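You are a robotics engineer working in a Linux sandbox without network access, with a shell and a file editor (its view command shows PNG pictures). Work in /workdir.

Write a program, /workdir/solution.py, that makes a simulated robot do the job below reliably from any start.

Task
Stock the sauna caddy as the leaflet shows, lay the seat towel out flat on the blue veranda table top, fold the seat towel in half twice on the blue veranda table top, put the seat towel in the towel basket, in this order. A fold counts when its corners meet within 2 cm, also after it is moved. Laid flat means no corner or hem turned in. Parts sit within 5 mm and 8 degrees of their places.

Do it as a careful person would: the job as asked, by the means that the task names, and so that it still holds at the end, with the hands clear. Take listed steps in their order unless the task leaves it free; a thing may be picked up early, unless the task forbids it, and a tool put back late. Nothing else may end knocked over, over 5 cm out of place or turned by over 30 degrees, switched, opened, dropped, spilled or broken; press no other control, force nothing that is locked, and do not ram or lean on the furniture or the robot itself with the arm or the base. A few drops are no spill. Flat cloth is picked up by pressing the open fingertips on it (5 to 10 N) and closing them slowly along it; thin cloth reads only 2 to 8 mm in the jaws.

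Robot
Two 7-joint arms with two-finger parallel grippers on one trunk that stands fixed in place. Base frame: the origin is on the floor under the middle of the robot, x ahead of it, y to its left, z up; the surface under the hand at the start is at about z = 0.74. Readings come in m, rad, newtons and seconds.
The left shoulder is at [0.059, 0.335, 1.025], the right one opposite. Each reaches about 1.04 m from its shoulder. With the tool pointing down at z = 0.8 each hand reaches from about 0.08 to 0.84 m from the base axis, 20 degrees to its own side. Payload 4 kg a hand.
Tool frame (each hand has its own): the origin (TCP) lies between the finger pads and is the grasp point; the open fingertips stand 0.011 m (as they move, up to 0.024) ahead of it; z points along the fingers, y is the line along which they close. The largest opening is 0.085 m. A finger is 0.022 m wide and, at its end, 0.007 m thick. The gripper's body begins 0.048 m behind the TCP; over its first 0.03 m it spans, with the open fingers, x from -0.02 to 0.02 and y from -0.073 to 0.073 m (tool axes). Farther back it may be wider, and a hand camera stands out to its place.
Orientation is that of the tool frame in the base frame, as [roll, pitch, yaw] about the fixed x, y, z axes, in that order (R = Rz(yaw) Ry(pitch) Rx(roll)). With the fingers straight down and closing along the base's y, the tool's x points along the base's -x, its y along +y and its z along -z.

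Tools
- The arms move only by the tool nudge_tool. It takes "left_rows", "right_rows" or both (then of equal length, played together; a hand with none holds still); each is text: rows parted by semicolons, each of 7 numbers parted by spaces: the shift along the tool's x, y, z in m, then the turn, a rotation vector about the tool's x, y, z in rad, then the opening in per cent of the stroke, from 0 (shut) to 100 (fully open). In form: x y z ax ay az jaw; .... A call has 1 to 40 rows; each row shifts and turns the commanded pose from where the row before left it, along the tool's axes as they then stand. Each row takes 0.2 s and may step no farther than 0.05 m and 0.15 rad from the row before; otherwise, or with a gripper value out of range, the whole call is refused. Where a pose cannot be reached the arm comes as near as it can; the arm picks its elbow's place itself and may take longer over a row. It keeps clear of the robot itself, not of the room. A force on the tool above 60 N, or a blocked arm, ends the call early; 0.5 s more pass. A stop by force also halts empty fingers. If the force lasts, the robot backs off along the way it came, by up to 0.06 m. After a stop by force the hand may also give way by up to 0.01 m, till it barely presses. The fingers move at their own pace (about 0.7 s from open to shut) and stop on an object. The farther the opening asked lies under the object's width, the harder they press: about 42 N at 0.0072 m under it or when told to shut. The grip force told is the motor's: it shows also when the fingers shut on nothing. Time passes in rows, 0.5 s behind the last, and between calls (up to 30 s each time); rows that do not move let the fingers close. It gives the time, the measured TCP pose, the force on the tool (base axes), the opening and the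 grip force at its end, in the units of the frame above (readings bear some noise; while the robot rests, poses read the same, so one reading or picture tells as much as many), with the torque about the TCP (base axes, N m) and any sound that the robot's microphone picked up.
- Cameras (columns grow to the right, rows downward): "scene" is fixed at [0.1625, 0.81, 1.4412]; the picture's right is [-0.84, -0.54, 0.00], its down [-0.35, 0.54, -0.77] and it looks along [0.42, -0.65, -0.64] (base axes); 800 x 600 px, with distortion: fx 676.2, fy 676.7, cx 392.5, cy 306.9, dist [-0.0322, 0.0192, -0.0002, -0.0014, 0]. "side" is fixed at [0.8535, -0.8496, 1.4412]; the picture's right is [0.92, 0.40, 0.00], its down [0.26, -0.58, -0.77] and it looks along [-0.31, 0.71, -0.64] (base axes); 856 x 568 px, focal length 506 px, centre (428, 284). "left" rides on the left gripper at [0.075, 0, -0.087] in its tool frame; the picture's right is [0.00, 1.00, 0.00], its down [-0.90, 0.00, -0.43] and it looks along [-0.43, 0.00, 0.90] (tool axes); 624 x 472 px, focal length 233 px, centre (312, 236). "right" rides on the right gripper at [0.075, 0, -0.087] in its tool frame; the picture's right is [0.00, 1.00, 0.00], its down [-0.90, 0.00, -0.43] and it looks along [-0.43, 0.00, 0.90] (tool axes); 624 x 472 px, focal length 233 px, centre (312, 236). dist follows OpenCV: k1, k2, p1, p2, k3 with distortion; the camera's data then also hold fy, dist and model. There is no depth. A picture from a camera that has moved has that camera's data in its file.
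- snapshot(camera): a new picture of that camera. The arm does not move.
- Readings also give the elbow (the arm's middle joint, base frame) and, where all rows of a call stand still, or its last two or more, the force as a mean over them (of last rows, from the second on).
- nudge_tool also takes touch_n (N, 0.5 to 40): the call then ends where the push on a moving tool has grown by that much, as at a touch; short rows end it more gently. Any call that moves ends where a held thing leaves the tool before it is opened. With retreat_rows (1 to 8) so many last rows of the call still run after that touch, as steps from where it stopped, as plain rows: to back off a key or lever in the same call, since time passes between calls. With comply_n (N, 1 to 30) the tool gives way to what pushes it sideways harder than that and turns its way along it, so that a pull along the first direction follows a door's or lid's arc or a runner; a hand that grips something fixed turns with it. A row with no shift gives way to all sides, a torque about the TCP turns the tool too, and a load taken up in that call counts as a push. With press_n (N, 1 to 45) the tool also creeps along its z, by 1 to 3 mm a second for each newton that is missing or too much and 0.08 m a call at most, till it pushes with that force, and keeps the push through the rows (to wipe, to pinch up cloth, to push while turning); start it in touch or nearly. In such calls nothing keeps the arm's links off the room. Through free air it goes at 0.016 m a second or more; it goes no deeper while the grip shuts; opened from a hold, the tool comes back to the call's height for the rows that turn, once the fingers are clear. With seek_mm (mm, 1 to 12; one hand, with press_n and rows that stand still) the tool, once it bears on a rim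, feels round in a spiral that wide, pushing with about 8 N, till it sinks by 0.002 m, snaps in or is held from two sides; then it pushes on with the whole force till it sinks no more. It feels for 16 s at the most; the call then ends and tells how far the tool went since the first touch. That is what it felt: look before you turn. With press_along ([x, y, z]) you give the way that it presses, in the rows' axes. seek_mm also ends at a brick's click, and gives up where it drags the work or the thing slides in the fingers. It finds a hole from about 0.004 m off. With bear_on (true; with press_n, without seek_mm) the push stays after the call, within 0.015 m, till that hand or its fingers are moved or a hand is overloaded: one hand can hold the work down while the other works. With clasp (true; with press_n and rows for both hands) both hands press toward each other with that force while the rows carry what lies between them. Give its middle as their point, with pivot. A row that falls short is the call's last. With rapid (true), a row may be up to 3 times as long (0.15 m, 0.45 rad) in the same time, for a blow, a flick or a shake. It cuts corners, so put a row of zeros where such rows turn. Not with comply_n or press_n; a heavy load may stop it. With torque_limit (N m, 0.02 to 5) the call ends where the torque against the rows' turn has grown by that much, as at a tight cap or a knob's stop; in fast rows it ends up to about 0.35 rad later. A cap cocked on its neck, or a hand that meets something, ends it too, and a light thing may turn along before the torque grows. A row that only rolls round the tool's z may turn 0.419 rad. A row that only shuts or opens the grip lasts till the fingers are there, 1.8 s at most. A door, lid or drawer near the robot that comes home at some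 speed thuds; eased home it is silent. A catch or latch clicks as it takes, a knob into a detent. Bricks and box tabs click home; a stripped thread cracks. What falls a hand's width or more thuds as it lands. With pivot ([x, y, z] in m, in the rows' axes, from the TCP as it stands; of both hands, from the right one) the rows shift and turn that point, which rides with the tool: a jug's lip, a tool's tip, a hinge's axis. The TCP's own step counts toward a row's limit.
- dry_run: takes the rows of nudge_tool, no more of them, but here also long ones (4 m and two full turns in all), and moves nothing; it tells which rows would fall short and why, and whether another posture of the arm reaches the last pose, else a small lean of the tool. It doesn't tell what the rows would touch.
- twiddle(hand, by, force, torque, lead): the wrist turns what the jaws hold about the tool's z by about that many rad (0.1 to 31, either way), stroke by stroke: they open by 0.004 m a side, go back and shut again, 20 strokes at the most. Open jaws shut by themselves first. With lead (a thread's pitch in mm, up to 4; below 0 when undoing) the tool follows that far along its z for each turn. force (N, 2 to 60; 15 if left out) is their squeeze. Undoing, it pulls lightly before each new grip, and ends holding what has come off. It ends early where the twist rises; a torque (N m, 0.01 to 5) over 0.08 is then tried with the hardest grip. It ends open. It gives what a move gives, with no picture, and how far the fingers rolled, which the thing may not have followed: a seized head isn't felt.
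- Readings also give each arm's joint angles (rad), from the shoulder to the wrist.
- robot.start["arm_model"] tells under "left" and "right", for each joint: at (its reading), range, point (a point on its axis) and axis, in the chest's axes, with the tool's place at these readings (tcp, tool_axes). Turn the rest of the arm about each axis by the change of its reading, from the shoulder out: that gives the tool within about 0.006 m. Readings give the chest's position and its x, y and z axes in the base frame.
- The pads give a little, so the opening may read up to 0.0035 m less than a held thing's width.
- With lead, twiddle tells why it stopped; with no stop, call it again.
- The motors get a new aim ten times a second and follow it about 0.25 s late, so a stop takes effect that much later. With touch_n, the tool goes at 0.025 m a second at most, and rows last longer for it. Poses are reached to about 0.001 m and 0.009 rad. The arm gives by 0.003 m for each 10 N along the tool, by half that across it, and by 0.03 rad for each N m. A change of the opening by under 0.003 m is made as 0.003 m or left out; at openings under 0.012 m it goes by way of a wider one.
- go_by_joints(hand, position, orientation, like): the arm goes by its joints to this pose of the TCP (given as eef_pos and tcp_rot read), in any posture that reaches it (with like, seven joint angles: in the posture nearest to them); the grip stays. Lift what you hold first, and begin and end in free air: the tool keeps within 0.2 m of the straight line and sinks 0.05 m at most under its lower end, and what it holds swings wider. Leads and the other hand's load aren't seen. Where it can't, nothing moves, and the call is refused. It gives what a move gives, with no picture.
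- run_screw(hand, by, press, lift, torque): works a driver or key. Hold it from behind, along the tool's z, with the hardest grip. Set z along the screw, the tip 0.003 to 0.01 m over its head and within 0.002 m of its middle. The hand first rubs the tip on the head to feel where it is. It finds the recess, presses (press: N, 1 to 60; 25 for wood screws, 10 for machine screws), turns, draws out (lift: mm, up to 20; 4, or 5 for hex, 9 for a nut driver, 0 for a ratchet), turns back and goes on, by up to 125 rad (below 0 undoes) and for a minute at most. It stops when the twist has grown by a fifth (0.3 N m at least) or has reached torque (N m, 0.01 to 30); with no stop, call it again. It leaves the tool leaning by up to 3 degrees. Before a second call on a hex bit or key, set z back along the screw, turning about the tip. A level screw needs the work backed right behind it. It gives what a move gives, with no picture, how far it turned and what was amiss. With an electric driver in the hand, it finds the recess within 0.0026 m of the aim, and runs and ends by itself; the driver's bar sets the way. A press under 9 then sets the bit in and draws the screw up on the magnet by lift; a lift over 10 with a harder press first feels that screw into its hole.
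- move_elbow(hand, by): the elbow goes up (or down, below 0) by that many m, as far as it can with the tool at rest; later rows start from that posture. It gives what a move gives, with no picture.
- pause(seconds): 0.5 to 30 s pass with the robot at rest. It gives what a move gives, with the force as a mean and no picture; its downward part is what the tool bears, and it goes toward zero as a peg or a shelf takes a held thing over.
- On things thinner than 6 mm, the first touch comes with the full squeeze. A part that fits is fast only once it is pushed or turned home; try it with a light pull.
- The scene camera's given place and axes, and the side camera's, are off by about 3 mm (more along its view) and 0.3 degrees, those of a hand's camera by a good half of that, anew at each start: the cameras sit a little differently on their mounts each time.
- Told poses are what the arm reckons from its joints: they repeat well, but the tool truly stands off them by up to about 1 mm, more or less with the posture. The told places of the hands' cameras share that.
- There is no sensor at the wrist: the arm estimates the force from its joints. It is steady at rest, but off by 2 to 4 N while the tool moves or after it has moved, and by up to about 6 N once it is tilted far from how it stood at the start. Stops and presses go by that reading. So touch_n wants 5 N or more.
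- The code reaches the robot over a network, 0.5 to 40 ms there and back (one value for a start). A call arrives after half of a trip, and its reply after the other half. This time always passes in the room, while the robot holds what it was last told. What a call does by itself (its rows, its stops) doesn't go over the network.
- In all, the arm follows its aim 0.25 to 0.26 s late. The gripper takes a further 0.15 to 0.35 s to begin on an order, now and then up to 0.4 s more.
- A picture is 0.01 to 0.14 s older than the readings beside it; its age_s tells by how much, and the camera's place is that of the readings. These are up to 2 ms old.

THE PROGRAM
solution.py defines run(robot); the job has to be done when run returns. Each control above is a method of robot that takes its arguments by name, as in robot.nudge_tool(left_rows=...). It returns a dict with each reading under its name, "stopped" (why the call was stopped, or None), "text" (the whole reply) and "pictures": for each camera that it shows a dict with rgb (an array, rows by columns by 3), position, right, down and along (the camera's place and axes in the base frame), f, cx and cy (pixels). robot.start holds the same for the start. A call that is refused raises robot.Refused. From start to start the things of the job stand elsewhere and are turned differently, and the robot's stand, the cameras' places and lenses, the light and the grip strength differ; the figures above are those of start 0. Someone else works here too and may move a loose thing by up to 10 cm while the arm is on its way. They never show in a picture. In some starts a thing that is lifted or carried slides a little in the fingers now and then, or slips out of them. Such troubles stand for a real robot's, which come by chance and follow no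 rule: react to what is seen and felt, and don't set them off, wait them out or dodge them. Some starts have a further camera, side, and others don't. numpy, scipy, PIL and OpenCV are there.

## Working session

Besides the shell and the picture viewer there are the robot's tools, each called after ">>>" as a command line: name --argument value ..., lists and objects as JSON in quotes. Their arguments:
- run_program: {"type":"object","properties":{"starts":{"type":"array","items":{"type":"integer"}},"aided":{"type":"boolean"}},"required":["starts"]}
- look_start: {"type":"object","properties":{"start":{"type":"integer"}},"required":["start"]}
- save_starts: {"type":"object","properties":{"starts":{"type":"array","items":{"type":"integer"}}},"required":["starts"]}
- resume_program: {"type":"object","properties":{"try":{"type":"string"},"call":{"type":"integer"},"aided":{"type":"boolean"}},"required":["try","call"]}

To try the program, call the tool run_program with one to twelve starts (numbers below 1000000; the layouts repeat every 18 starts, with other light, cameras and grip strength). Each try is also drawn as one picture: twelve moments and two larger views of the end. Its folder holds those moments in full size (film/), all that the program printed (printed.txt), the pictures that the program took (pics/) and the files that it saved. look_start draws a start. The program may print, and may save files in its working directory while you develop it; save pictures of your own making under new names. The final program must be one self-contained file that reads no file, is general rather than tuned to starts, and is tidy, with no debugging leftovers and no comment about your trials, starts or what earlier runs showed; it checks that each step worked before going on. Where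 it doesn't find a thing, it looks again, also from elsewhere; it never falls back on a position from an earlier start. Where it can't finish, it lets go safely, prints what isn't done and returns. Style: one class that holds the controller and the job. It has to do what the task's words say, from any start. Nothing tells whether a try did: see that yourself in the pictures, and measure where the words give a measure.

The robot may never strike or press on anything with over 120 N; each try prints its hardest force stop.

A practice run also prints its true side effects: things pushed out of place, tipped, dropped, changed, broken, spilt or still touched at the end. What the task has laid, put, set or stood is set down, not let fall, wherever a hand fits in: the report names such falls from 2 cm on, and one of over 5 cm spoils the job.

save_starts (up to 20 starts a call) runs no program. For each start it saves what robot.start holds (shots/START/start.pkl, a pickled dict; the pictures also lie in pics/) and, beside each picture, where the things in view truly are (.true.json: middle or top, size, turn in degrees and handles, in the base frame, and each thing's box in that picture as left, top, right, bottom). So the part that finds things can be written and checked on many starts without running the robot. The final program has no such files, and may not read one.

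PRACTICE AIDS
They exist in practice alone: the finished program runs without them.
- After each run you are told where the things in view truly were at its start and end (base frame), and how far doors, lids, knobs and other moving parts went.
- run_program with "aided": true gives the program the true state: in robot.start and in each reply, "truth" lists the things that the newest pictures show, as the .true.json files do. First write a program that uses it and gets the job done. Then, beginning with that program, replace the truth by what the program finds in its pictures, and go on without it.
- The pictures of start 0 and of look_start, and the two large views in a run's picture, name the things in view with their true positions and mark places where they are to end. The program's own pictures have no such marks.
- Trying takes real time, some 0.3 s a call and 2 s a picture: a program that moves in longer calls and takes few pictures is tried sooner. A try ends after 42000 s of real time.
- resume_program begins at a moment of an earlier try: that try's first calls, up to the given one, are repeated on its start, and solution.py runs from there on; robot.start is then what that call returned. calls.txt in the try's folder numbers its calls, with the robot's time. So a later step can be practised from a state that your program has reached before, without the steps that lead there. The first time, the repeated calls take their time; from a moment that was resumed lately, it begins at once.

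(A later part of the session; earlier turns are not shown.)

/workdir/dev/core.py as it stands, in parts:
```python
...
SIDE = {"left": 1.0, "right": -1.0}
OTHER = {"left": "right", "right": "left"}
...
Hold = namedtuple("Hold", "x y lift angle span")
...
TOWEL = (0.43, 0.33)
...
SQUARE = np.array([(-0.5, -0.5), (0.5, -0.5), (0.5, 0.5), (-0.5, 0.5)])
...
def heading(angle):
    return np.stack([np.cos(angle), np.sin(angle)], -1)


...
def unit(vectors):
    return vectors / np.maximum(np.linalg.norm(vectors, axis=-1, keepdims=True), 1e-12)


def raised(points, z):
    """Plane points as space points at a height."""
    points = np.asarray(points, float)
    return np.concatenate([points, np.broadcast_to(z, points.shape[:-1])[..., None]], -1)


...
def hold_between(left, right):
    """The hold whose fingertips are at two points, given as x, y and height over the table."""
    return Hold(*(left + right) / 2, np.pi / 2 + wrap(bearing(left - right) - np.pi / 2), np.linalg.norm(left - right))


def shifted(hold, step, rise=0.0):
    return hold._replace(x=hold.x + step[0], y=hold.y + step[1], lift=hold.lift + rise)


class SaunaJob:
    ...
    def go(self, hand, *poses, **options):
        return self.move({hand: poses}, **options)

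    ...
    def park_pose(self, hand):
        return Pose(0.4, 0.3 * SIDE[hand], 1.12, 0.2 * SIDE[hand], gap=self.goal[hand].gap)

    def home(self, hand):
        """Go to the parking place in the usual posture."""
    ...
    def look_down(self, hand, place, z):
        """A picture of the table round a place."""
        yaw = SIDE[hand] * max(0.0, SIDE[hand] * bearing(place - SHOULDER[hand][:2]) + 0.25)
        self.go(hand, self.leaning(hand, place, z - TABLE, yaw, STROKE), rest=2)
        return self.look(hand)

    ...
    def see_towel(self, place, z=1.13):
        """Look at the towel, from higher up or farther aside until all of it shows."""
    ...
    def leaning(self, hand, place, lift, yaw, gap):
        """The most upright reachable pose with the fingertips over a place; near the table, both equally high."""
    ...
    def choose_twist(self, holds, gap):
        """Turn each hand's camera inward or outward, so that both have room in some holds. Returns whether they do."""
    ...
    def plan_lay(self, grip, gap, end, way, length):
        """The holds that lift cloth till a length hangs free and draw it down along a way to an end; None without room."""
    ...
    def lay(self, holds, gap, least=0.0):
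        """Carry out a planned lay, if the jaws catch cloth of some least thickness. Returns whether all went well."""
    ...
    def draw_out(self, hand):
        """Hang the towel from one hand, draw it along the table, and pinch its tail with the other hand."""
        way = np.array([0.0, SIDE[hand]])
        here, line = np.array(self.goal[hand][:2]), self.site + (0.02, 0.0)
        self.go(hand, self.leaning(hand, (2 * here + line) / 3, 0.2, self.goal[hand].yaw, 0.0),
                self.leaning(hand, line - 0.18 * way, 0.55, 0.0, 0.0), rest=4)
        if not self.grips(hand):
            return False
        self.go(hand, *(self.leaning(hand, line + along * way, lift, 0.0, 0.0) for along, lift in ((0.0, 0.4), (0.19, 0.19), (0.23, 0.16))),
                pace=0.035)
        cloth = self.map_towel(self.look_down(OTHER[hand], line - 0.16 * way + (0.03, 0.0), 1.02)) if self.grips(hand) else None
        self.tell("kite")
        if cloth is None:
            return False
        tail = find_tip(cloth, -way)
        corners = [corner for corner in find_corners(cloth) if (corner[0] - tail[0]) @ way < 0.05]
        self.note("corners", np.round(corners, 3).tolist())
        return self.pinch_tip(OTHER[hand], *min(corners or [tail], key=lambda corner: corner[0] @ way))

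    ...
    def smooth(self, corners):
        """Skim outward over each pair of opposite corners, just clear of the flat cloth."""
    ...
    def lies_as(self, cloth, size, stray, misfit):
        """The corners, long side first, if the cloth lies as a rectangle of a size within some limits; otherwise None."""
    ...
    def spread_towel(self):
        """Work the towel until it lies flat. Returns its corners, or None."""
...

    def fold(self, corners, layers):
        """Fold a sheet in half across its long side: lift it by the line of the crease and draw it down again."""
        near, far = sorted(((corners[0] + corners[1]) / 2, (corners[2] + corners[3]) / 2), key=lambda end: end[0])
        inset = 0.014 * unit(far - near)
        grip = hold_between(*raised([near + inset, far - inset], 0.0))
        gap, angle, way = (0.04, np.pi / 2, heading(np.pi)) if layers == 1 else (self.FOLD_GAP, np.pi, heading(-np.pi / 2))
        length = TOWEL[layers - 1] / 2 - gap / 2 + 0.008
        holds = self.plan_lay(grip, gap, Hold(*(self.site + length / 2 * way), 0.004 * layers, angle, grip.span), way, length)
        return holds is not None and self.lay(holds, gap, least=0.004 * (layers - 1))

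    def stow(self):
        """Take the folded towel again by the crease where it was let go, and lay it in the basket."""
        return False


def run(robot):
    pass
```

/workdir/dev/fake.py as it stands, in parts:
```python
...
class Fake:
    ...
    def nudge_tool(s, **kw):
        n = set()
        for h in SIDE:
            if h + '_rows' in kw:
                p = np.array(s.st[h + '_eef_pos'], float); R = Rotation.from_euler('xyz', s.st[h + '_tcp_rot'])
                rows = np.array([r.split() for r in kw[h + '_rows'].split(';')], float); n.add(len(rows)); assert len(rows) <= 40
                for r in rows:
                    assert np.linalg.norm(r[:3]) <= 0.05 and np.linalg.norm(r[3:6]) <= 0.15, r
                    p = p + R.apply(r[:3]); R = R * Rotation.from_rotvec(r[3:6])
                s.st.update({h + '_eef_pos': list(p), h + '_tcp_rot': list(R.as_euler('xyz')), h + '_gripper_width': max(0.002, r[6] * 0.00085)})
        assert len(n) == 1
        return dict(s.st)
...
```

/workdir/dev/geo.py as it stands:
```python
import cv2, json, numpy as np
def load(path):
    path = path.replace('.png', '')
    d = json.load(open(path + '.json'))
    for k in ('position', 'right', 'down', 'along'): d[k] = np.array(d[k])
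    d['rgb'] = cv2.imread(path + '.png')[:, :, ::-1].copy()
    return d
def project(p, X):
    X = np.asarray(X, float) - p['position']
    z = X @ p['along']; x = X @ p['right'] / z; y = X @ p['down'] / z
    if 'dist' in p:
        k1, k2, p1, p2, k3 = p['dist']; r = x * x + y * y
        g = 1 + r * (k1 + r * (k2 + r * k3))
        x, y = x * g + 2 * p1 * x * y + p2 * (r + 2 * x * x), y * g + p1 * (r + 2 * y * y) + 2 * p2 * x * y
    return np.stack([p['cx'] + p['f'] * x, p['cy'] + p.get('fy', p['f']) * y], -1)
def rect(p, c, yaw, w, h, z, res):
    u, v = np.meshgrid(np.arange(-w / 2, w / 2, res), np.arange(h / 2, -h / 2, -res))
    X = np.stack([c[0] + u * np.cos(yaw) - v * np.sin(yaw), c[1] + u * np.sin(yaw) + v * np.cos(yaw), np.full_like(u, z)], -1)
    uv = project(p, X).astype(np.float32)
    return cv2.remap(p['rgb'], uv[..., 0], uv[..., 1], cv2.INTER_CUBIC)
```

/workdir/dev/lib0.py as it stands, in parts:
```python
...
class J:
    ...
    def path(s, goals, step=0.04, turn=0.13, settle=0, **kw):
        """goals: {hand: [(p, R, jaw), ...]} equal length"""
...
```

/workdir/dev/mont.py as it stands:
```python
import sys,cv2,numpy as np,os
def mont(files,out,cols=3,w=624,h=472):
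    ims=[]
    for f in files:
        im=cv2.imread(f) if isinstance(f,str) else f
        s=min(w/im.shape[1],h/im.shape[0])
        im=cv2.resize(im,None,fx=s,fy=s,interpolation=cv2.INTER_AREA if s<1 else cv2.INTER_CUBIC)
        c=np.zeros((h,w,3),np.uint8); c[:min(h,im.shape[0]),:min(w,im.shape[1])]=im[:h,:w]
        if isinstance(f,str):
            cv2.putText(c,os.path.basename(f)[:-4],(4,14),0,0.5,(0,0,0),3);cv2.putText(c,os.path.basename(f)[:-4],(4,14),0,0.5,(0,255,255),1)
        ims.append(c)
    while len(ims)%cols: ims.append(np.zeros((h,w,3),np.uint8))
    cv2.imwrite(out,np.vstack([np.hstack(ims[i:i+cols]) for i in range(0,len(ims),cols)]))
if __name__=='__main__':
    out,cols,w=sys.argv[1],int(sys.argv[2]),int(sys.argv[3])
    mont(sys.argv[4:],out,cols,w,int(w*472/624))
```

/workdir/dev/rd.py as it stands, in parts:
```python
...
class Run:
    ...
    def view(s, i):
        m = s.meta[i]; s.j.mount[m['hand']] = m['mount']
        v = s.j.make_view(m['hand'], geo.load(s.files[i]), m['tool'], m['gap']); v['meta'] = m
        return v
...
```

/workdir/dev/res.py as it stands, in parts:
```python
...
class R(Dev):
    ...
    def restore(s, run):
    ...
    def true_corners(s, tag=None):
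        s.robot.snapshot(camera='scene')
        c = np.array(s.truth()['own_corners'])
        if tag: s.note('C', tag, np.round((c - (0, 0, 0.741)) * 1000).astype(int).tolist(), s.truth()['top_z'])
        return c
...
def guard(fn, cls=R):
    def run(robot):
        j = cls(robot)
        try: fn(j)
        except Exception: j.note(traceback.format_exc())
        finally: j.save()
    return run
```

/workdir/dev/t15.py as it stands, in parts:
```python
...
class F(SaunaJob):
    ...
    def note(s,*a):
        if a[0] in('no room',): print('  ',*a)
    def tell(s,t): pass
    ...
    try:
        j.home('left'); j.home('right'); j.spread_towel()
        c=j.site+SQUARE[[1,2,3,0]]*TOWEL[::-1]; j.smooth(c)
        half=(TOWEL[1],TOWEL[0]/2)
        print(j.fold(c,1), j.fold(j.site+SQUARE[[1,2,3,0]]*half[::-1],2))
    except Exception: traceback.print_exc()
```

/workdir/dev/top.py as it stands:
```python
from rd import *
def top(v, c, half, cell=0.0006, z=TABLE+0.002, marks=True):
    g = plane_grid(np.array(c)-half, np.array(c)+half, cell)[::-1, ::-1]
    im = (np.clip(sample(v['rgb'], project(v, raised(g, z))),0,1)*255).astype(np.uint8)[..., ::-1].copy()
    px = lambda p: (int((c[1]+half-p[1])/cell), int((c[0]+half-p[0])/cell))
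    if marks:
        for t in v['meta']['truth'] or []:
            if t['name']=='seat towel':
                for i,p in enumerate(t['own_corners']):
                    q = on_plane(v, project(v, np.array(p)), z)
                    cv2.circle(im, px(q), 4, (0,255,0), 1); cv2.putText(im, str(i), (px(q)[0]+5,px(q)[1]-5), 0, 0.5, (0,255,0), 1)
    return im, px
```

View /workdir/start0/pics/000_scene.png

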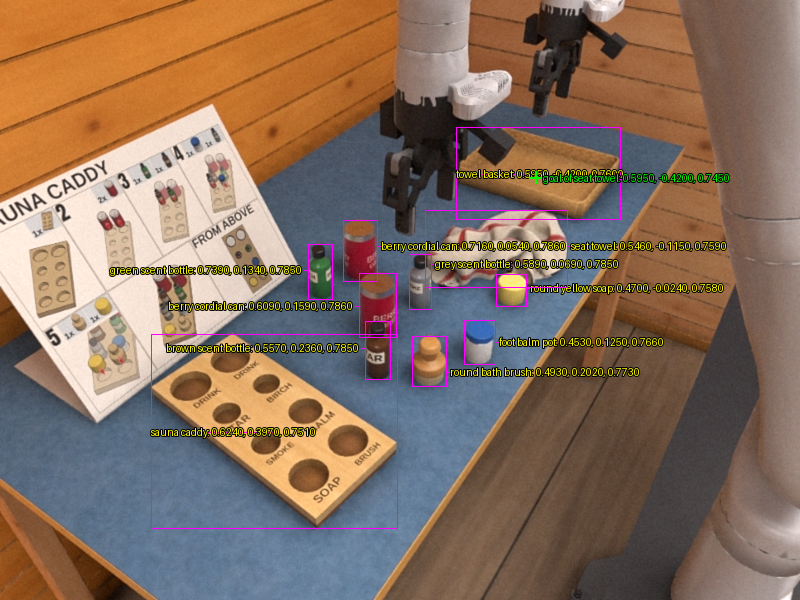

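```bash
cd /workdir; python - <<'EOF'
import re
p='dev/core.py'; s=open(p).read()
s=s.replace('''        here, line = np.array(self.goal[hand][:2]), self.site + (0.02, 0.0)
        self.go(hand, self.leaning(hand, (2 * here + line) / 3, 0.2, self.goal[hand].yaw, 0.0),
''','''        here, line = np.array(self.goal[hand][:2]), self.site + (0.02, 0.0)
        self.go(OTHER[hand], self.park_pose(OTHER[hand])._replace(y=line[1] - 0.45 * SIDE[hand], yaw=-0.6 * SIDE[hand]))
        self.go(hand, self.leaning(hand, (2 * here + line) / 3, 0.2, self.goal[hand].yaw, 0.0),
''')
a=s.index('    def fold(self, corners, layers):')
s=s[:a]+'''    def fold(self, corners, layers):
        """Fold a sheet in half across its long side: lift it by the line of the crease and draw it down again."""
        near, far = sorted(((corners[0] + corners[1]) / 2, (corners[2] + corners[3]) / 2), key=lambda end: end[0])
        inset = 0.014 * unit(far - near)
        grip = hold_between(*raised([near + inset, far - inset], 0.0))
        gap, angle, way = (0.04, np.pi / 2, heading(np.pi)) if layers == 1 else (self.FOLD_GAP, np.pi, heading(-np.pi / 2))
        length = TOWEL[layers - 1] / 2 - gap / 2 + 0.008
        holds = self.plan_lay(grip, gap, Hold(*(self.site + length / 2 * way), 0.004 * layers, angle, grip.span), way, length)
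        if holds is not None and layers == 2:
            holds[-1] = self.crease = holds[-2]  # the last crease is left standing, to be taken again
        return holds is not None and self.lay(holds, gap, least=0.004 * (layers - 1))

    def stow(self):
        """Take the folded towel again by its standing crease, and lay it in the basket."""
        way = heading(self.basket[2] - np.pi / 2)
        end = Hold(*(self.basket[:2] + 0.055 * way), 0.013, np.pi + self.basket[2], self.crease.span)
        high = shifted(end, -0.145 * way, 0.21)
        holds = [self.crease, shifted(self.crease, (0.0, 0.05), high.lift), high, shifted(high, (0, 0), -0.06),
                 shifted(end, -0.02 * way, 0.018), end, shifted(end, 0.012 * way)]
        return self.choose_twist(holds, 0.03) and self.lay(holds, 0.04, least=0.004)


def run(robot):
    pass
'''
open(p,'w').write(s)
EOF
cat > dev/ir3.py <<'EOF'
from res import *
def main(j):
    j.restore('012_start11'); j.FOLD_GAP = 0.062
    j.true_corners('begin')
    q = j.lies_as(j.see_towel(j.site), TOWEL, 0.035, 0.03); j.tell('round')
    j.smooth(q); j.true_corners('skimmed')
    q = j.lies_as(j.see_towel(j.site), TOWEL, 0.035, 0.03); j.tell('round')
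    j.note('FOLD1', j.fold(q, 1))
    for k in range(3):
        q = j.lies_as(j.see_towel(j.site, 1.05), (TOWEL[1], TOWEL[0] / 2), 0.03, 0.04); j.tell('half'); j.true_corners('half')
        ok = j.fold(q, 2); j.note('FOLD2', ok)
        if ok: break
    q = j.lies_as(j.see_towel(j.site, 1.0), np.array(TOWEL) / 2, 0.03, 0.04); j.tell('quarter'); j.true_corners('quarter')
    if ok:
        j.note('STOW', j.stow())
        j.look_down('right', j.basket[:2], 1.0); j.tell('stowed'); j.true_corners('stowed')
run = guard(main)
EOF
cat > solution.py <<'EOF'
import sys; sys.path.insert(0, '/workdir/dev')
from ir3 import run
EOF
sed -i 's/max(0.002, r\[6\]/max(0.005, r[6]/' dev/fake.py
python - <<'EOF'
p='/workdir/dev/t15.py'; s=open(p).read()
s=s.replace("print(j.fold(c,1), j.fold(j.site+SQUARE[[1,2,3,0]]*half[::-1],2))","print(j.fold(c,1), j.fold(j.site+SQUARE[[1,2,3,0]]*half[::-1],2), j.stow())")
s=s.replace("j.home('left'); j.home('right'); j.spread_towel()","j.home('left'); j.home('right'); j.ROUNDS=int(os.environ.get('R',7)); j.spread_towel()")
open(p,'w').write(s)
EOF
cd /tmp; R=1 timeout 560 python /workdir/dev/t15.py 012_start6 012_start7 012_start8 012_start9 012_start10 012_start11 012_start12 012_start13 012_start14 012_start16 012_start17
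```

```text
Traceback (most recent call last):
  File "/workdir/dev/t15.py", line 27, in <module>
    q=Run(d); lg=setup(q); L=[(tag,q.j.map_towel(q.view(int(i)))) for i,tag in re.findall(r'v(\d+) .* T (\w+)',lg) if int(i)<len(q.meta)]
  File "/workdir/dev/rd.py", line 14, in __init__
    s.meta = pickle.load(open(s.d + '/views.pkl', 'rb'))
                         ~~~~^^^^^^^^^^^^^^^^^^^^^^^^^^
FileNotFoundError: [Errno 2] No such file or directory: '/workdir/runs/012_start6/views.pkl'
```

```bash
cd /tmp; ls /workdir/runs/012*/views.pkl; R=1 timeout 560 python /workdir/dev/t15.py $(ls /workdir/runs/012*/views.pkl | xargs -n1 dirname | xargs -n1 basename | grep -v start15)
```

```text
/workdir/runs/012_start11/views.pkl
/workdir/runs/012_start13/views.pkl
/workdir/runs/012_start14/views.pkl
/workdir/runs/012_start15/views.pkl
/workdir/runs/012_start17/views.pkl
/workdir/runs/012_start7/views.pkl
/workdir/runs/012_start8/views.pkl
/workdir/runs/012_start9/views.pkl
012_start11 [np.float64(0.28), np.float64(0.21), np.float64(0.58), np.float64(1.01), np.float64(0.67), np.float64(1.01)]
True True True
012_start13 [np.float64(0.28), np.float64(0.58), np.float64(0.52), np.float64(0.51), np.float64(0.56), np.float64(0.56)]
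True True True
012_start14 [np.float64(0.28), np.float64(0.6), np.float64(1.01)]
True True False
012_start17 [np.float64(0.28), np.float64(0.53), np.float64(0.69), np.float64(0.51), np.float64(0.58), np.float64(0.79)]
True True True
012_start7 [np.float64(0.28), np.float64(0.27), np.float64(0.26), np.float64(0.62), np.float64(0.2), np.float64(0.23)]
True True True
012_start8 [np.float64(0.28), np.float64(0.57), np.float64(0.91), np.float64(1.01), np.float64(1.01), np.float64(0.99)]
True True True
012_start9 [np.float64(0.28), np.float64(0.63), np.float64(0.53), np.float64(0.48), np.float64(0.46), np.float64(0.95)]
True True True
```

>>> resume_program --try "012_start11" --call 210 --aided true

```text
start 11: the program ran to its end; ended at 504 s after 70 calls; force stops 0; side effects: none; picture: runs/015_start11/film.png
truly, at the start (base frame, m): sauna caddy middle [0.518, 0.431, 0.751], turned -89.0 degrees; brown scent bottle middle [0.473, 0.252, 0.785], turned -10.0 degrees; green scent bottle middle [0.456, 0.054, 0.785], turned 76.0 degrees; grey scent bottle middle [0.583, 0.138, 0.785], turned 20.0 degrees; foot balm pot middle [0.299, 0.191, 0.766], turned 135.0 degrees; round yellow soap middle [0.364, 0.019, 0.758], turned -65.0 degrees; round bath brush middle [0.482, 0.181, 0.773], turned -59.0 degrees; berry cordial can middle [0.591, 0.212, 0.786], turned 46.0 degrees; berry cordial can middle [0.641, -0.006, 0.786], turned 26.0 degrees; seat towel middle [0.446, -0.115, 0.759], its own corners [[0.456, -0.01, 0.741], [0.511, -0.158, 0.741], [0.392, -0.23, 0.742], [0.347, -0.063, 0.756]], 27% lying open; blue veranda table top top [0.62, -0.05, 0.74], turned -90.0 degrees; towel basket top [0.538, -0.43, 0.745], turned -114.0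 degrees; towel basket middle [0.538, -0.43, 0.76], turned -114.0 degrees; sauna caddy leaflet middle [0.83, 0.223, 0.873], turned -95.0 degrees
truly, at the end (base frame, m): sauna caddy middle [0.518, 0.431, 0.751], turned -89.0 degrees; brown scent bottle middle [0.561, 0.468, 0.793], turned -92.0 degrees; green scent bottle middle [0.563, 0.397, 0.793], turned 136.0 degrees; grey scent bottle middle [0.483, 0.466, 0.793], turned 19.0 degrees; foot balm pot middle [0.484, 0.395, 0.774], turned 135.0 degrees; round yellow soap middle [0.405, 0.463, 0.766], turned -65.0 degrees; round bath brush middle [0.407, 0.393, 0.781], turned -59.0 degrees; berry cordial can middle [0.639, 0.399, 0.794], turned 39.0 degrees; berry cordial can middle [0.637, 0.47, 0.794], turned 25.0 degrees; seat towel middle [0.458, 0.026, 0.75], its own corners [[0.584, 0.072, 0.745], [0.463, 0.167, 0.741], [0.474, 0.077, 0.741], [0.581, 0.047, 0.749]], 30% lying open; blue veranda table top top [0.62, -0.05, 0.74], turned -90.0 degrees; towel basket top [0.538, -0.43, 0.745], turned -114.0 degrees; towel basket middle [0.538, -0.43, 0.76], turned -114.0 degrees
```

```bash
cd /workdir; python - <<'EOF'
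import json,glob
for s in range(18):
    T={}
    for f in glob.glob(f'shots/{s}/pics/*.true.json'):
        for t in json.load(open(f))['things']:
            T[(t['name'],'top' in t)]=t
    b=T.get(('towel basket',False)); c=T[('sauna caddy',False)]; tb=T[('blue veranda table top',True)]
    print(s, b and (b['centre'][:2], b['yaw']), c['centre'][:2], c['yaw'], tb['top'][:2], tb['yaw'])
EOF
```

```text
0 ([0.595, -0.42], -90.0) [0.624, 0.397] -97.0 [0.72, -0.05] -90.0
1 ([0.617, -0.441], -89.0) [0.561, 0.389] -28.0 [0.67, -0.1] -90.0
2 ([0.52, -0.409], -95.0) [0.458, 0.451] -72.0 [0.57, -0.05] -90.0
3 ([0.465, -0.278], -90.0) [0.473, 0.561] 115.0 [0.62, 0.1] -90.0
4 ([0.488, -0.379], -107.0) [0.492, 0.472] 64.0 [0.62, 0.0] -90.0
5 ([0.483, -0.354], -87.0) [0.569, 0.392] -88.0 [0.67, 0.0] -90.0
6 ([0.546, -0.383], -81.0) [0.452, 0.451] -91.0 [0.57, 0.0] -90.0
7 ([0.509, -0.388], -87.0) [0.444, 0.397] -91.0 [0.57, 0.0] -90.0
8 ([0.468, -0.426], -107.0) [0.51, 0.428] -89.0 [0.62, -0.05] -90.0
9 ([0.51, -0.347], -94.0) [0.526, 0.373] -91.0 [0.67, 0.0] -90.0
10 ([0.557, -0.292], -90.0) [0.498, 0.561] -101.0 [0.62, 0.1] -90.0
11 ([0.538, -0.43], -114.0) [0.518, 0.431] -89.0 [0.62, -0.05] -90.0
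12 ([0.498, -0.393], -77.0) [0.467, 0.405] -106.0 [0.57, 0.0] -90.0
13 ([0.441, -0.391], -91.0) [0.469, 0.4] -133.0 [0.62, -0.05] -90.0
14 ([0.586, -0.29], -92.0) [0.52, 0.503] -80.0 [0.62, 0.05] -90.0
15 ([0.59, -0.401], -96.0) [0.575, 0.432] 130.0 [0.72, -0.05] -90.0
16 ([0.458, -0.416], -84.0) [0.445, 0.461] 91.0 [0.57, -0.05] -90.0
17 ([0.48, -0.276], -75.0) [0.523, 0.588] -42.0 [0.62, 0.1] -90.0
```

```bash
cd /workdir; cut -c1-260 runs/015_start11/log.txt
```

```text
[0 v-1 t364 r0] calibrated [0.5185 0.432  4.7348] 1 [0.7416 0.1548 0.2183 0.5557 1.5992 0.9539]
[0 v-1 t364 r0] leaflet [ 0.7348  0.2318 -0.0935]
[0 v-1 t364 r0] front 0.27400000000000013 basket [ 0.5363 -0.4247 -0.4135]
[0 v-1 t364 r0] site [0.49  0.025]
[0 v-1 t364 r0] STOCKED
[1 v-1 t364 r1] C begin [[320, 266, 6], [327, -155, 19], [653, -159, 8], [648, 264, 0]] 0.76
[3 v0 t365 r2] sheet [ 3. -3. -2.  3.] stray 11.2 area 1.007
[3 v0 t365 r2] T round open 0.99 top 0.76 [[0.32, 0.266, 0.747], [0.327, -0.155, 0.76], [0.653, -0.159, 0.749], [0.648, 0.264, 0.741]]
[4 v0 t368 r5] skim {'left': array([0.31, 0.28, 0.77, 0.79]), 'right': array([ 0.67, -0.18,  0.77, -2.36])}
[7 v0 t376 r17] skim {'left': array([0.67, 0.29, 0.77, 2.36]), 'right': array([ 0.31, -0.18,  0.77, -0.79])}
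[12 v0 t389 r34] C skimmed [[320, 268, 3], [321, -161, 9], [653, -158, 8], [655, 273, 3]] 0.751
[14 v1 t391 r37] sheet [ 5.  0. -1.  2.] stray 5.5 area 1.017
[14 v1 t391 r37] T round open 0.99 top 0.751 [[0.32, 0.268, 0.744], [0.321, -0.161, 0.75], [0.653, -0.158, 0.749], [0.655, 0.273, 0.744]]
[19 v1 t404 r50] touch left [ 0.338  0.053  0.762  3.157 -0.     0.     0.04 ] 0.0017
[20 v1 t406 r55] touch right [0.641 0.057 0.762 0.015 0.    0.    0.04 ] 0.0019
[21 v1 t408 r68] shut [(0.0058, [-0.3, 0.8, 6.8]), (0.0025, [1.6, -0.4, 4.4])]
[22 v1 t411 r81] eased [0.0025, 0.0025]
[25 v3 t417 r117] hung True [0.0025, 0.0025]
[32 v5 t427 r155] FOLD1 True
[34 v6 t429 r157] sheet [ 9. -1.  4.  3.] stray 5.4 area 1.034
[34 v6 t429 r157] T half open 0.5 top 0.755 [[0.581, 0.19, 0.747], [0.575, 0.19, 0.741], [0.576, -0.139, 0.741], [0.577, -0.144, 0.743]]
[35 v6 t429 r158] C half [[581, 190, 6], [575, 190, 0], [576, -139, 0], [577, -144, 2]] 0.755
[40 v6 t447 r174] touch left [ 0.382  0.028  0.758 -0.011  0.    -0.     0.062] 0.0025
[41 v6 t448 r181] touch right [ 0.57   0.026  0.758 -3.153 -0.    -0.     0.062] 0.0029
[42 v6 t451 r199] shut [(0.0047, [1.8, 0.9, 6.7]), (0.013, [1.4, -2.0, 4.9])]
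[43 v6 t454 r216] eased [0.0043, 0.013]
[46 v8 t456 r234] hung True [0.0043, 0.013]
[53 v10 t469 r272] FOLD2 True
[55 v11 t472 r275] sheet [-2. -6. 67. 95.] stray 76.9 area 1.302
[55 v11 t472 r275] T quarter open 0.31 top 0.779 [[0.594, 0.09, 0.749], [0.458, 0.173, 0.741], [0.472, 0.08, 0.741], [0.581, 0.072, 0.751]]
[56 v11 t472 r276] C quarter [[594, 90, 8], [458, 173, 0], [472, 80, 0], [581, 72, 10]] 0.779
[62 v11 t492 r307] shut [(0.0065, [1.8, 1.4, 3.8]), (0.0, [1.6, -1.6, -0.2])]
[63 v11 t495 r322] eased [0.0029, 0.0]
[67 v13 t502 r335] STOW False
[69 v14 t504 r337] T stowed open 0.3 top 0.781 [[0.584, 0.072, 0.745], [0.463, 0.167, 0.741], [0.474, 0.077, 0.741], [0.581, 0.047, 0.749]]
[70 v14 t504 r338] C stowed [[584, 72, 4], [463, 167, 0], [474, 77, 0], [581, 47, 8]] 0.781
```

View /workdir/runs/015_start11/film.png

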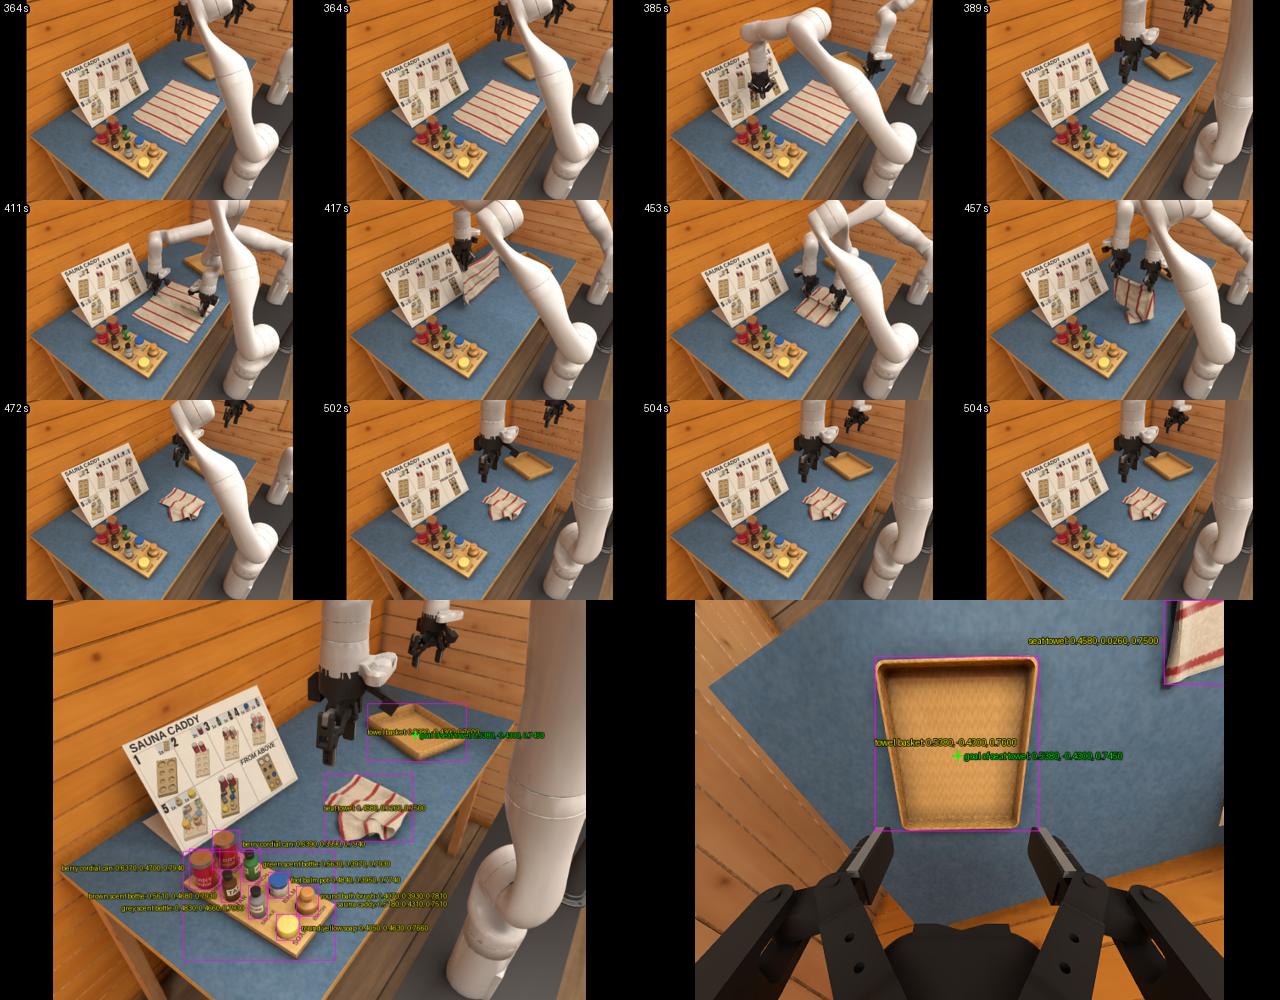

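```bash
cd /workdir; python dev/rd.py 015_start11 3 500 6 7 8 9 10 11
```

```text
(no output)
```

View /workdir/v/a.png

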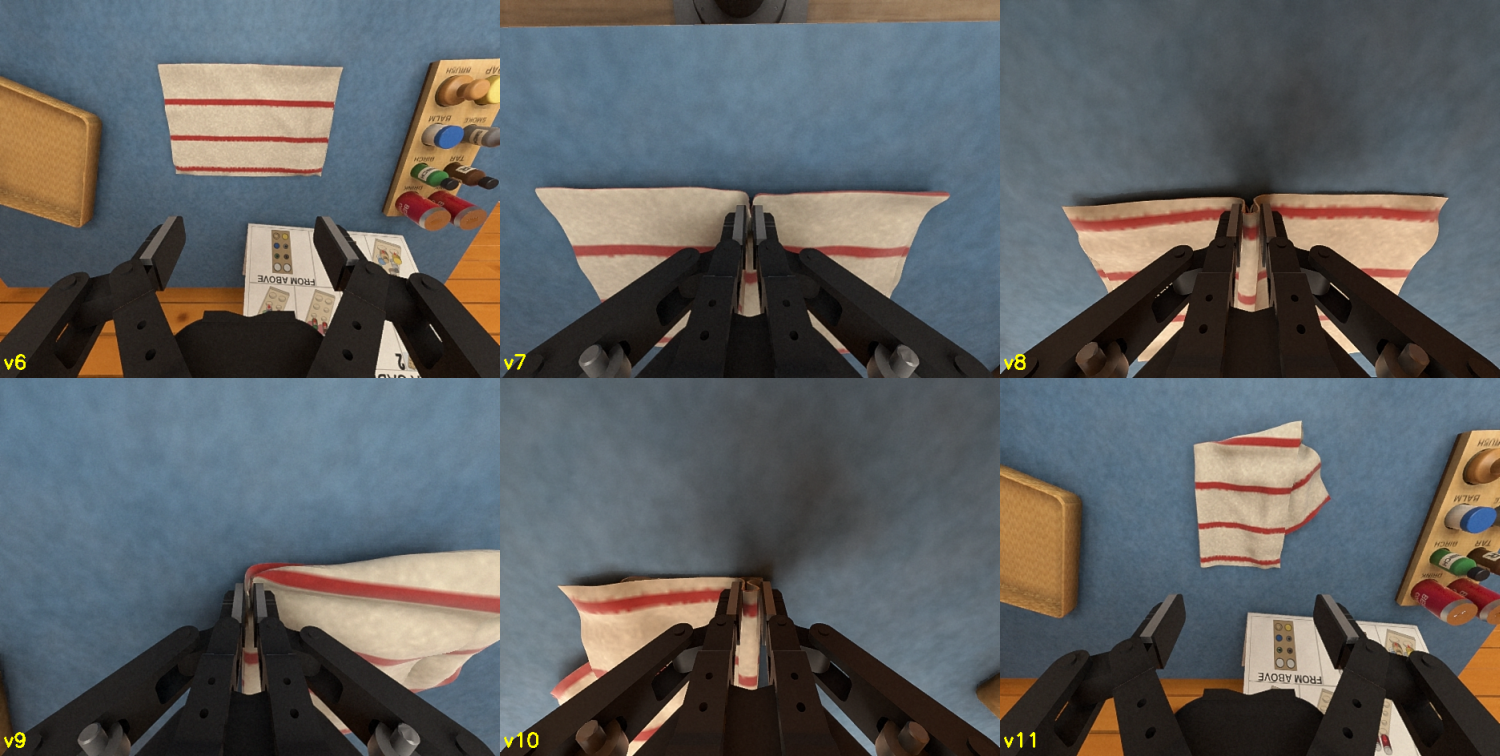

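```bash
cd /workdir; grep -E "PINCH| C " runs/014_start11/log.txt | cut -c1-260; for s in 14 8 11; do grep -E "shut|half|quarter|stowed" runs/012_start$s/log.txt | tail -7 | cut -c1-200; done; python - <<'EOF'
import sys; sys.path.insert(0,'/workdir/dev')
from rd import *
ims=[]
for d,idx in (('015_start11',(3,8,10)),('014_start11',range(6,12))):
    r=Run(d)
    for i in idx:
        if i<len(r.files):
            im=cv2.imread(r.files[i])[215:335,242:382].copy(); im=cv2.resize(im,None,fx=3.5,fy=3.5,interpolation=cv2.INTER_CUBIC); im=np.clip(255*(im/255)**0.7,0,255).astype(np.uint8)
            cv2.putText(im,d+' v%d %.1f'%(i,1000*r.meta[i]['gap']),(2,14),0,0.5,(0,255,255),1); ims.append(im)
mont(ims,'/workdir/v/a.png',3,490,420)
EOF
```

```text
[1 v-1 t364 r1] C begin [[320, 266, 6], [327, -155, 19], [653, -159, 8], [648, 264, 0]] 0.76
[8 v-1 t384 r26] C skimmed [[320, 270, 3], [321, -162, 9], [653, -159, 8], [655, 273, 3]] 0.752
[36 v5 t448 r244] PINCH 0.04 0.006 4 0.001 touch [np.float64(2.4), np.float64(3.0)] F [7.7, 9.6] [20.1, 17.9] w [0.0043, 0.0029] lifted [0.0043, 0.0029] time 2.1
[46 v6 t460 r326] PINCH 0.06 0.002 4 0.002 touch [np.float64(2.5), np.float64(3.2)] F [4.2, 4.0] [17.5, 10.7] w [0.0122, 0.0058] lifted [0.0122, 0.0047] time 2.3
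[50 v7 t463 r345] C 1 [[578, 168, 6], [570, 180, 3], [575, -152, 0], [577, -149, 6]] 0.756
[56 v7 t480 r432] PINCH 0.06 0.007 1 0.001 touch [np.float64(2.9), np.float64(3.2)] F [14.8, 7.5] [36.2, 16.9] w [0.0277, 0.0061] lifted [0.0086, 0.0058] time 2.6
[60 v8 t484 r456] C 2 [[582, 188, 2], [573, 200, 5], [597, -103, 0], [598, -101, 6]] 0.763
[66 v8 t494 r504] PINCH 0.04 0.0 4 0.003 touch [np.float64(2.5), np.float64(2.8)] F [0.1, 0.7] [3.7, 2.0] w [0.0036, 0.0029] lifted [0.0036, 0.0029] time 1.9
[70 v9 t496 r518] C 3 [[579, 189, 7], [572, 202, 4], [597, -107, 0], [596, -103, 4]] 0.76
[76 v9 t507 r576] PINCH 0.08 0.004 6 0.002 touch [np.float64(2.8), np.float64(2.9)] F [8.0, 4.5] [34.9, 23.9] w [0.0266, 0.0133] lifted [0.0061, 0.0115] time 3.8
[80 v10 t511 r602] C 4 [[576, 178, 6], [566, 196, 4], [594, -87, 0], [593, -84, 5]] 0.776
[86 v10 t523 r668] PINCH 0.05 0.01 4 0.002 touch [np.float64(2.6), np.float64(3.5)] F [18.6, 11.9] [41.1, 26.2] w [0.0112, 0.014] lifted [0.0083, 0.0094] time 2.7
[90 v11 t525 r685] C 5 [[587, 144, 6], [578, 168, 3], [586, -97, 0], [583, -95, 6]] 0.761
[213 v53 t403 r1193] shut [(0.0025, [0.1, 0.9, 6.6]), (0.0025, [1.7, 0.1, 4.7])]
[233 v58 t453 r1383] shut [(0.0025, [0.0, 0.6, 5.9]), (0.0025, [0.7, -1.9, 5.8])]
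[246 v63 t472 r1472] T half open 0.5 top 0.755 [[0.557, -0.053, 0.741], [0.519, -0.025, 0.741], [0.547, 0.283, 0.741], [0.547, 0.273, 0.753]]
[253 v63 t501 r1623] shut [(0.0064, [-1.4, 0.6, 7.4]), (0.0056, [0.6, -0.1, 5.9])]
[266 v68 t519 r1711] T quarter open 0.26 top 0.76 [[0.587, 0.144, 0.741], [0.58, 0.151, 0.742], [0.584, 0.156, 0.744], [0.578, 0.149, 0.76]]
[273 v68 t547 r1823] shut [(0.002, [-0.6, -0.4, 7.5]), (0.0064, [0.3, -1.0, 5.4])]
[283 v71 t561 r1871] T stowed open 0.25 top 0.806 [[0.585, 0.156, 0.741], [0.577, 0.163, 0.741], [0.514, 0.328, 0.751], [0.51, 0.32, 0.75]]
[251 v62 t483 r1601] shut [(0.0025, [-0.3, -0.6, 4.8]), (0.0084, [3.3, -2.2, 6.7])]
[271 v67 t529 r1761] shut [(0.0076, [0.5, 1.4, 12.9]), (0.0036, [2.4, -0.9, 8.9])]
[291 v72 t573 r1907] shut [(0.002, [0.9, 1.2, 4.7]), (0.0025, [2.6, 0.6, 4.9])]
[313 v78 t620 r2043] shut [(0.0025, [1.6, 0.7, 5.8]), (0.0025, [0.3, -2.8, 4.2])]
[326 v83 t641 r2142] T half open 0.51 top 0.753 [[0.578, -0.158, 0.747], [0.558, -0.138, 0.741], [0.566, 0.185, 0.741], [0.568, 0.173, 0.741]]
[333 v83 t671 r2225] shut [(0.0025, [1.8, 1.8, 5.8]), (0.0025, [0.6, -3.4, 7.1])]
[346 v88 t690 r2293] T quarter open 0.32 top 0.782 [[0.569, 0.041, 0.741], [0.38, 0.009, 0.741], [0.478, 0.105, 0.747], [0.562, 0.062, 0.741]]
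[197 v51 t340 r753] shut [(0.0025, [1.7, 0.0, 5.3]), (0.0025, [2.8, -0.1, 6.5])]
[217 v56 t388 r925] shut [(0.0061, [0.4, 0.9, 4.3]), (0.0025, [1.0, 0.2, 4.5])]
[234 v59 t422 r1038] shut [(0.005, [1.2, -0.4, 7.9]), (0.0047, [0.5, -3.3, 8.8])]
[254 v64 t468 r1217] shut [(0.0029, [1.4, 0.8, 3.2]), (0.0029, [2.1, -0.8, 3.0])]
[267 v69 t487 r1322] T half open 0.51 top 0.761 [[0.56, 0.204, 0.742], [0.556, 0.197, 0.741], [0.559, -0.135, 0.748], [0.567, -0.13, 0.751]]
[274 v69 t516 r1424] shut [(0.0036, [1.8, 0.5, 4.5]), (0.0029, [1.1, -1.4, 5.0])]
[287 v74 t536 r1505] T quarter open 0.3 top 0.776 [[0.589, 0.063, 0.741], [0.422, 0.132, 0.741], [0.459, -0.038, 0.741], [0.564, 0.031, 0.755]]
```

View /workdir/v/a.png

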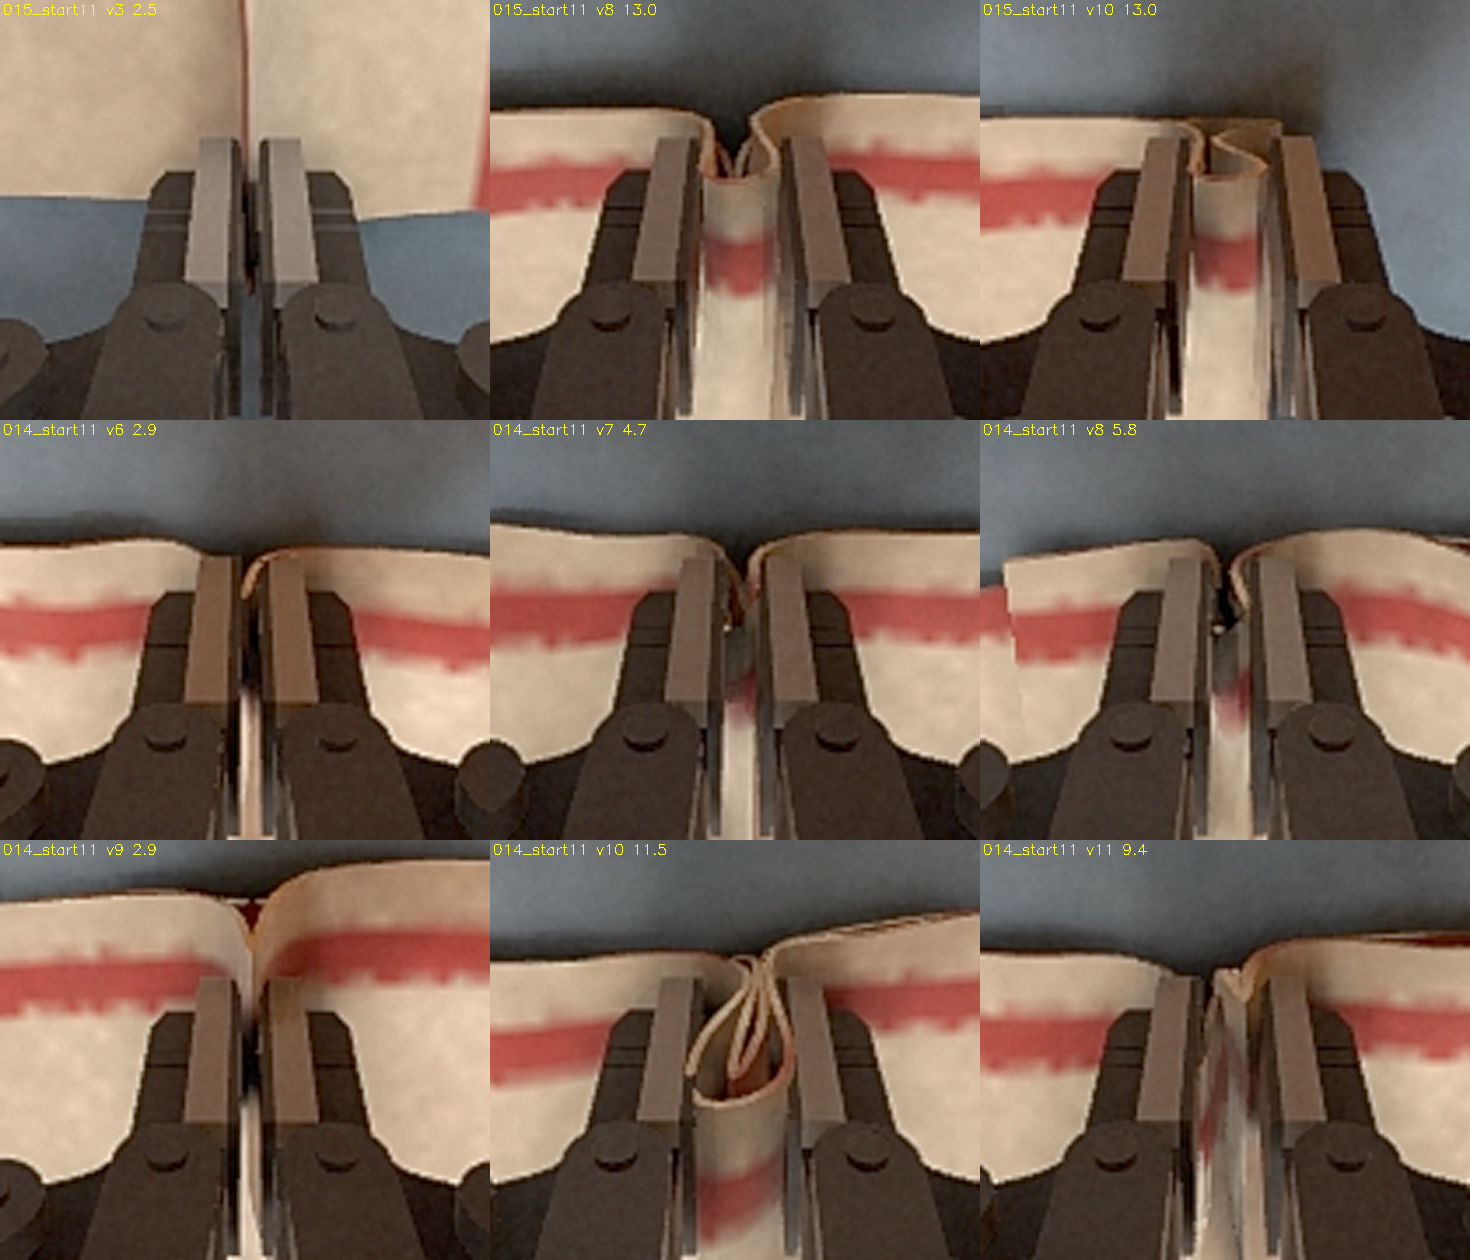

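```bash
cd /workdir; python - <<'EOF'
import glob,re,collections
W=[]
for f in sorted(glob.glob('runs/01[1-5]*/log.txt')):
    on=False
    for l in open(f):
        if 'STOCKED' in l: on=True
        if on and '] shut [(' in l: W+=[round(1000*float(x),1) for x in re.findall(r'\((-?[\d.]+),',l)]
print(len(W),sorted(collections.Counter(W).items()))
EOF
python - <<'EOF'
import sys; sys.path.insert(0,'/workdir/dev')
from top import *
r=Run('015_start11'); ims=[]
for i in (11,14):
    v=r.view(i)
r=Run('015_start11'); v=r.view(11); im,px=top(v,np.array([0.48,0.05]),0.14,0.0004,marks=False); ims.append(im)
r=Run('012_start14'); v=r.view(68); im,px=top(v,np.array([0.48,0.07]),0.14,0.0004,marks=False); ims.append(im)
mont(ims,'/workdir/v/a.png',2,700,700)
EOF
```

```text
296 [(0.0, 28), (0.6, 1), (1.1, 1), (1.2, 2), (1.3, 1), (1.4, 3), (1.5, 6), (1.6, 3), (1.9, 14), (2.0, 6), (2.1, 3), (2.2, 8), (2.3, 13), (2.4, 5), (2.5, 30), (2.6, 3), (2.7, 2), (2.8, 3), (2.9, 10), (3.0, 1), (3.2, 6), (3.3, 4), (3.5, 1), (3.6, 6), (3.7, 3), (3.9, 2), (4.0, 6), (4.1, 6), (4.3, 1), (4.4, 3), (4.5, 1), (4.7, 2), (4.8, 4), (4.9, 1), (5.0, 1), (5.2, 2), (5.3, 1), (5.5, 2), (5.6, 7), (5.8, 1), (5.9, 7), (6.0, 3), (6.1, 2), (6.3, 6), (6.4, 6), (6.5, 4), (6.7, 9), (6.8, 3), (6.9, 1), (7.0, 4), (7.1, 1), (7.2, 5), (7.3, 1), (7.5, 1), (7.6, 3), (7.7, 1), (7.8, 4), (8.1, 1), (8.4, 6), (8.5, 7), (8.7, 1), (8.9, 2), (9.4, 1), (10.4, 1), (10.5, 1), (11.5, 1), (11.9, 1), (12.6, 1), (13.0, 1), (39.9, 2), (40.0, 6)]
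```

View /workdir/v/a.png

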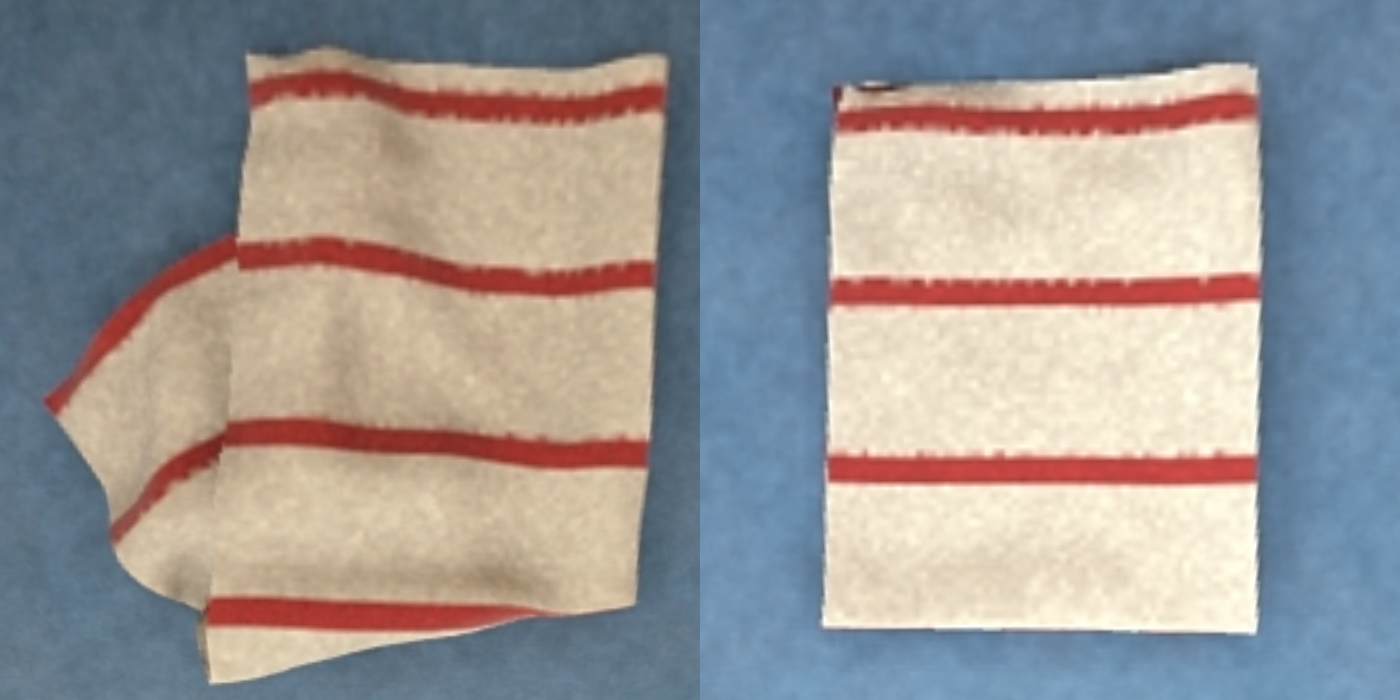

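```bash
cd /workdir
head -3 runs/015_start11/calls.txt | cut -c1-150; grep -n "snapshot" runs/015_start11/calls.txt | tail -22 | cut -c1-120; wc -l runs/015_start11/calls.txt; ls runs/015_start11/pics | head -30
```

```text
1 1.1 s nudge_tool
2 3.0 s go_by_joints
3 3.8 s nudge_tool
211:211 364.1 s snapshot
213:213 365.3 s snapshot
222:222 389.1 s snapshot
224:224 391.5 s snapshot
233:233 410.8 s snapshot
234:234 410.8 s snapshot
236:236 417.0 s snapshot
238:238 420.8 s snapshot
239:239 420.8 s snapshot
244:244 429.2 s snapshot
245:245 429.3 s snapshot
254:254 453.5 s snapshot
255:255 453.5 s snapshot
257:257 456.5 s snapshot
259:259 459.9 s snapshot
260:260 459.9 s snapshot
265:265 472.3 s snapshot
266:266 472.4 s snapshot
274:274 495.0 s snapshot
275:275 495.0 s snapshot
279:279 504.4 s snapshot
280:280 504.5 s snapshot
280 runs/015_start11/calls.txt
249_left.json
249_left.png
250_scene.json
250_scene.png
252_left.json
252_left.png
262_scene.json
262_scene.png
264_left.json
264_left.png
274_left.json
274_left.png
275_right.json
275_right.png
277_scene.json
277_scene.png
279_left.json
279_left.png
280_right.json
280_right.png
285_left.json
285_left.png
286_scene.json
286_scene.png
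296_left.json
296_left.png
297_right.json
297_right.png
299_scene.json
299_scene.png
```

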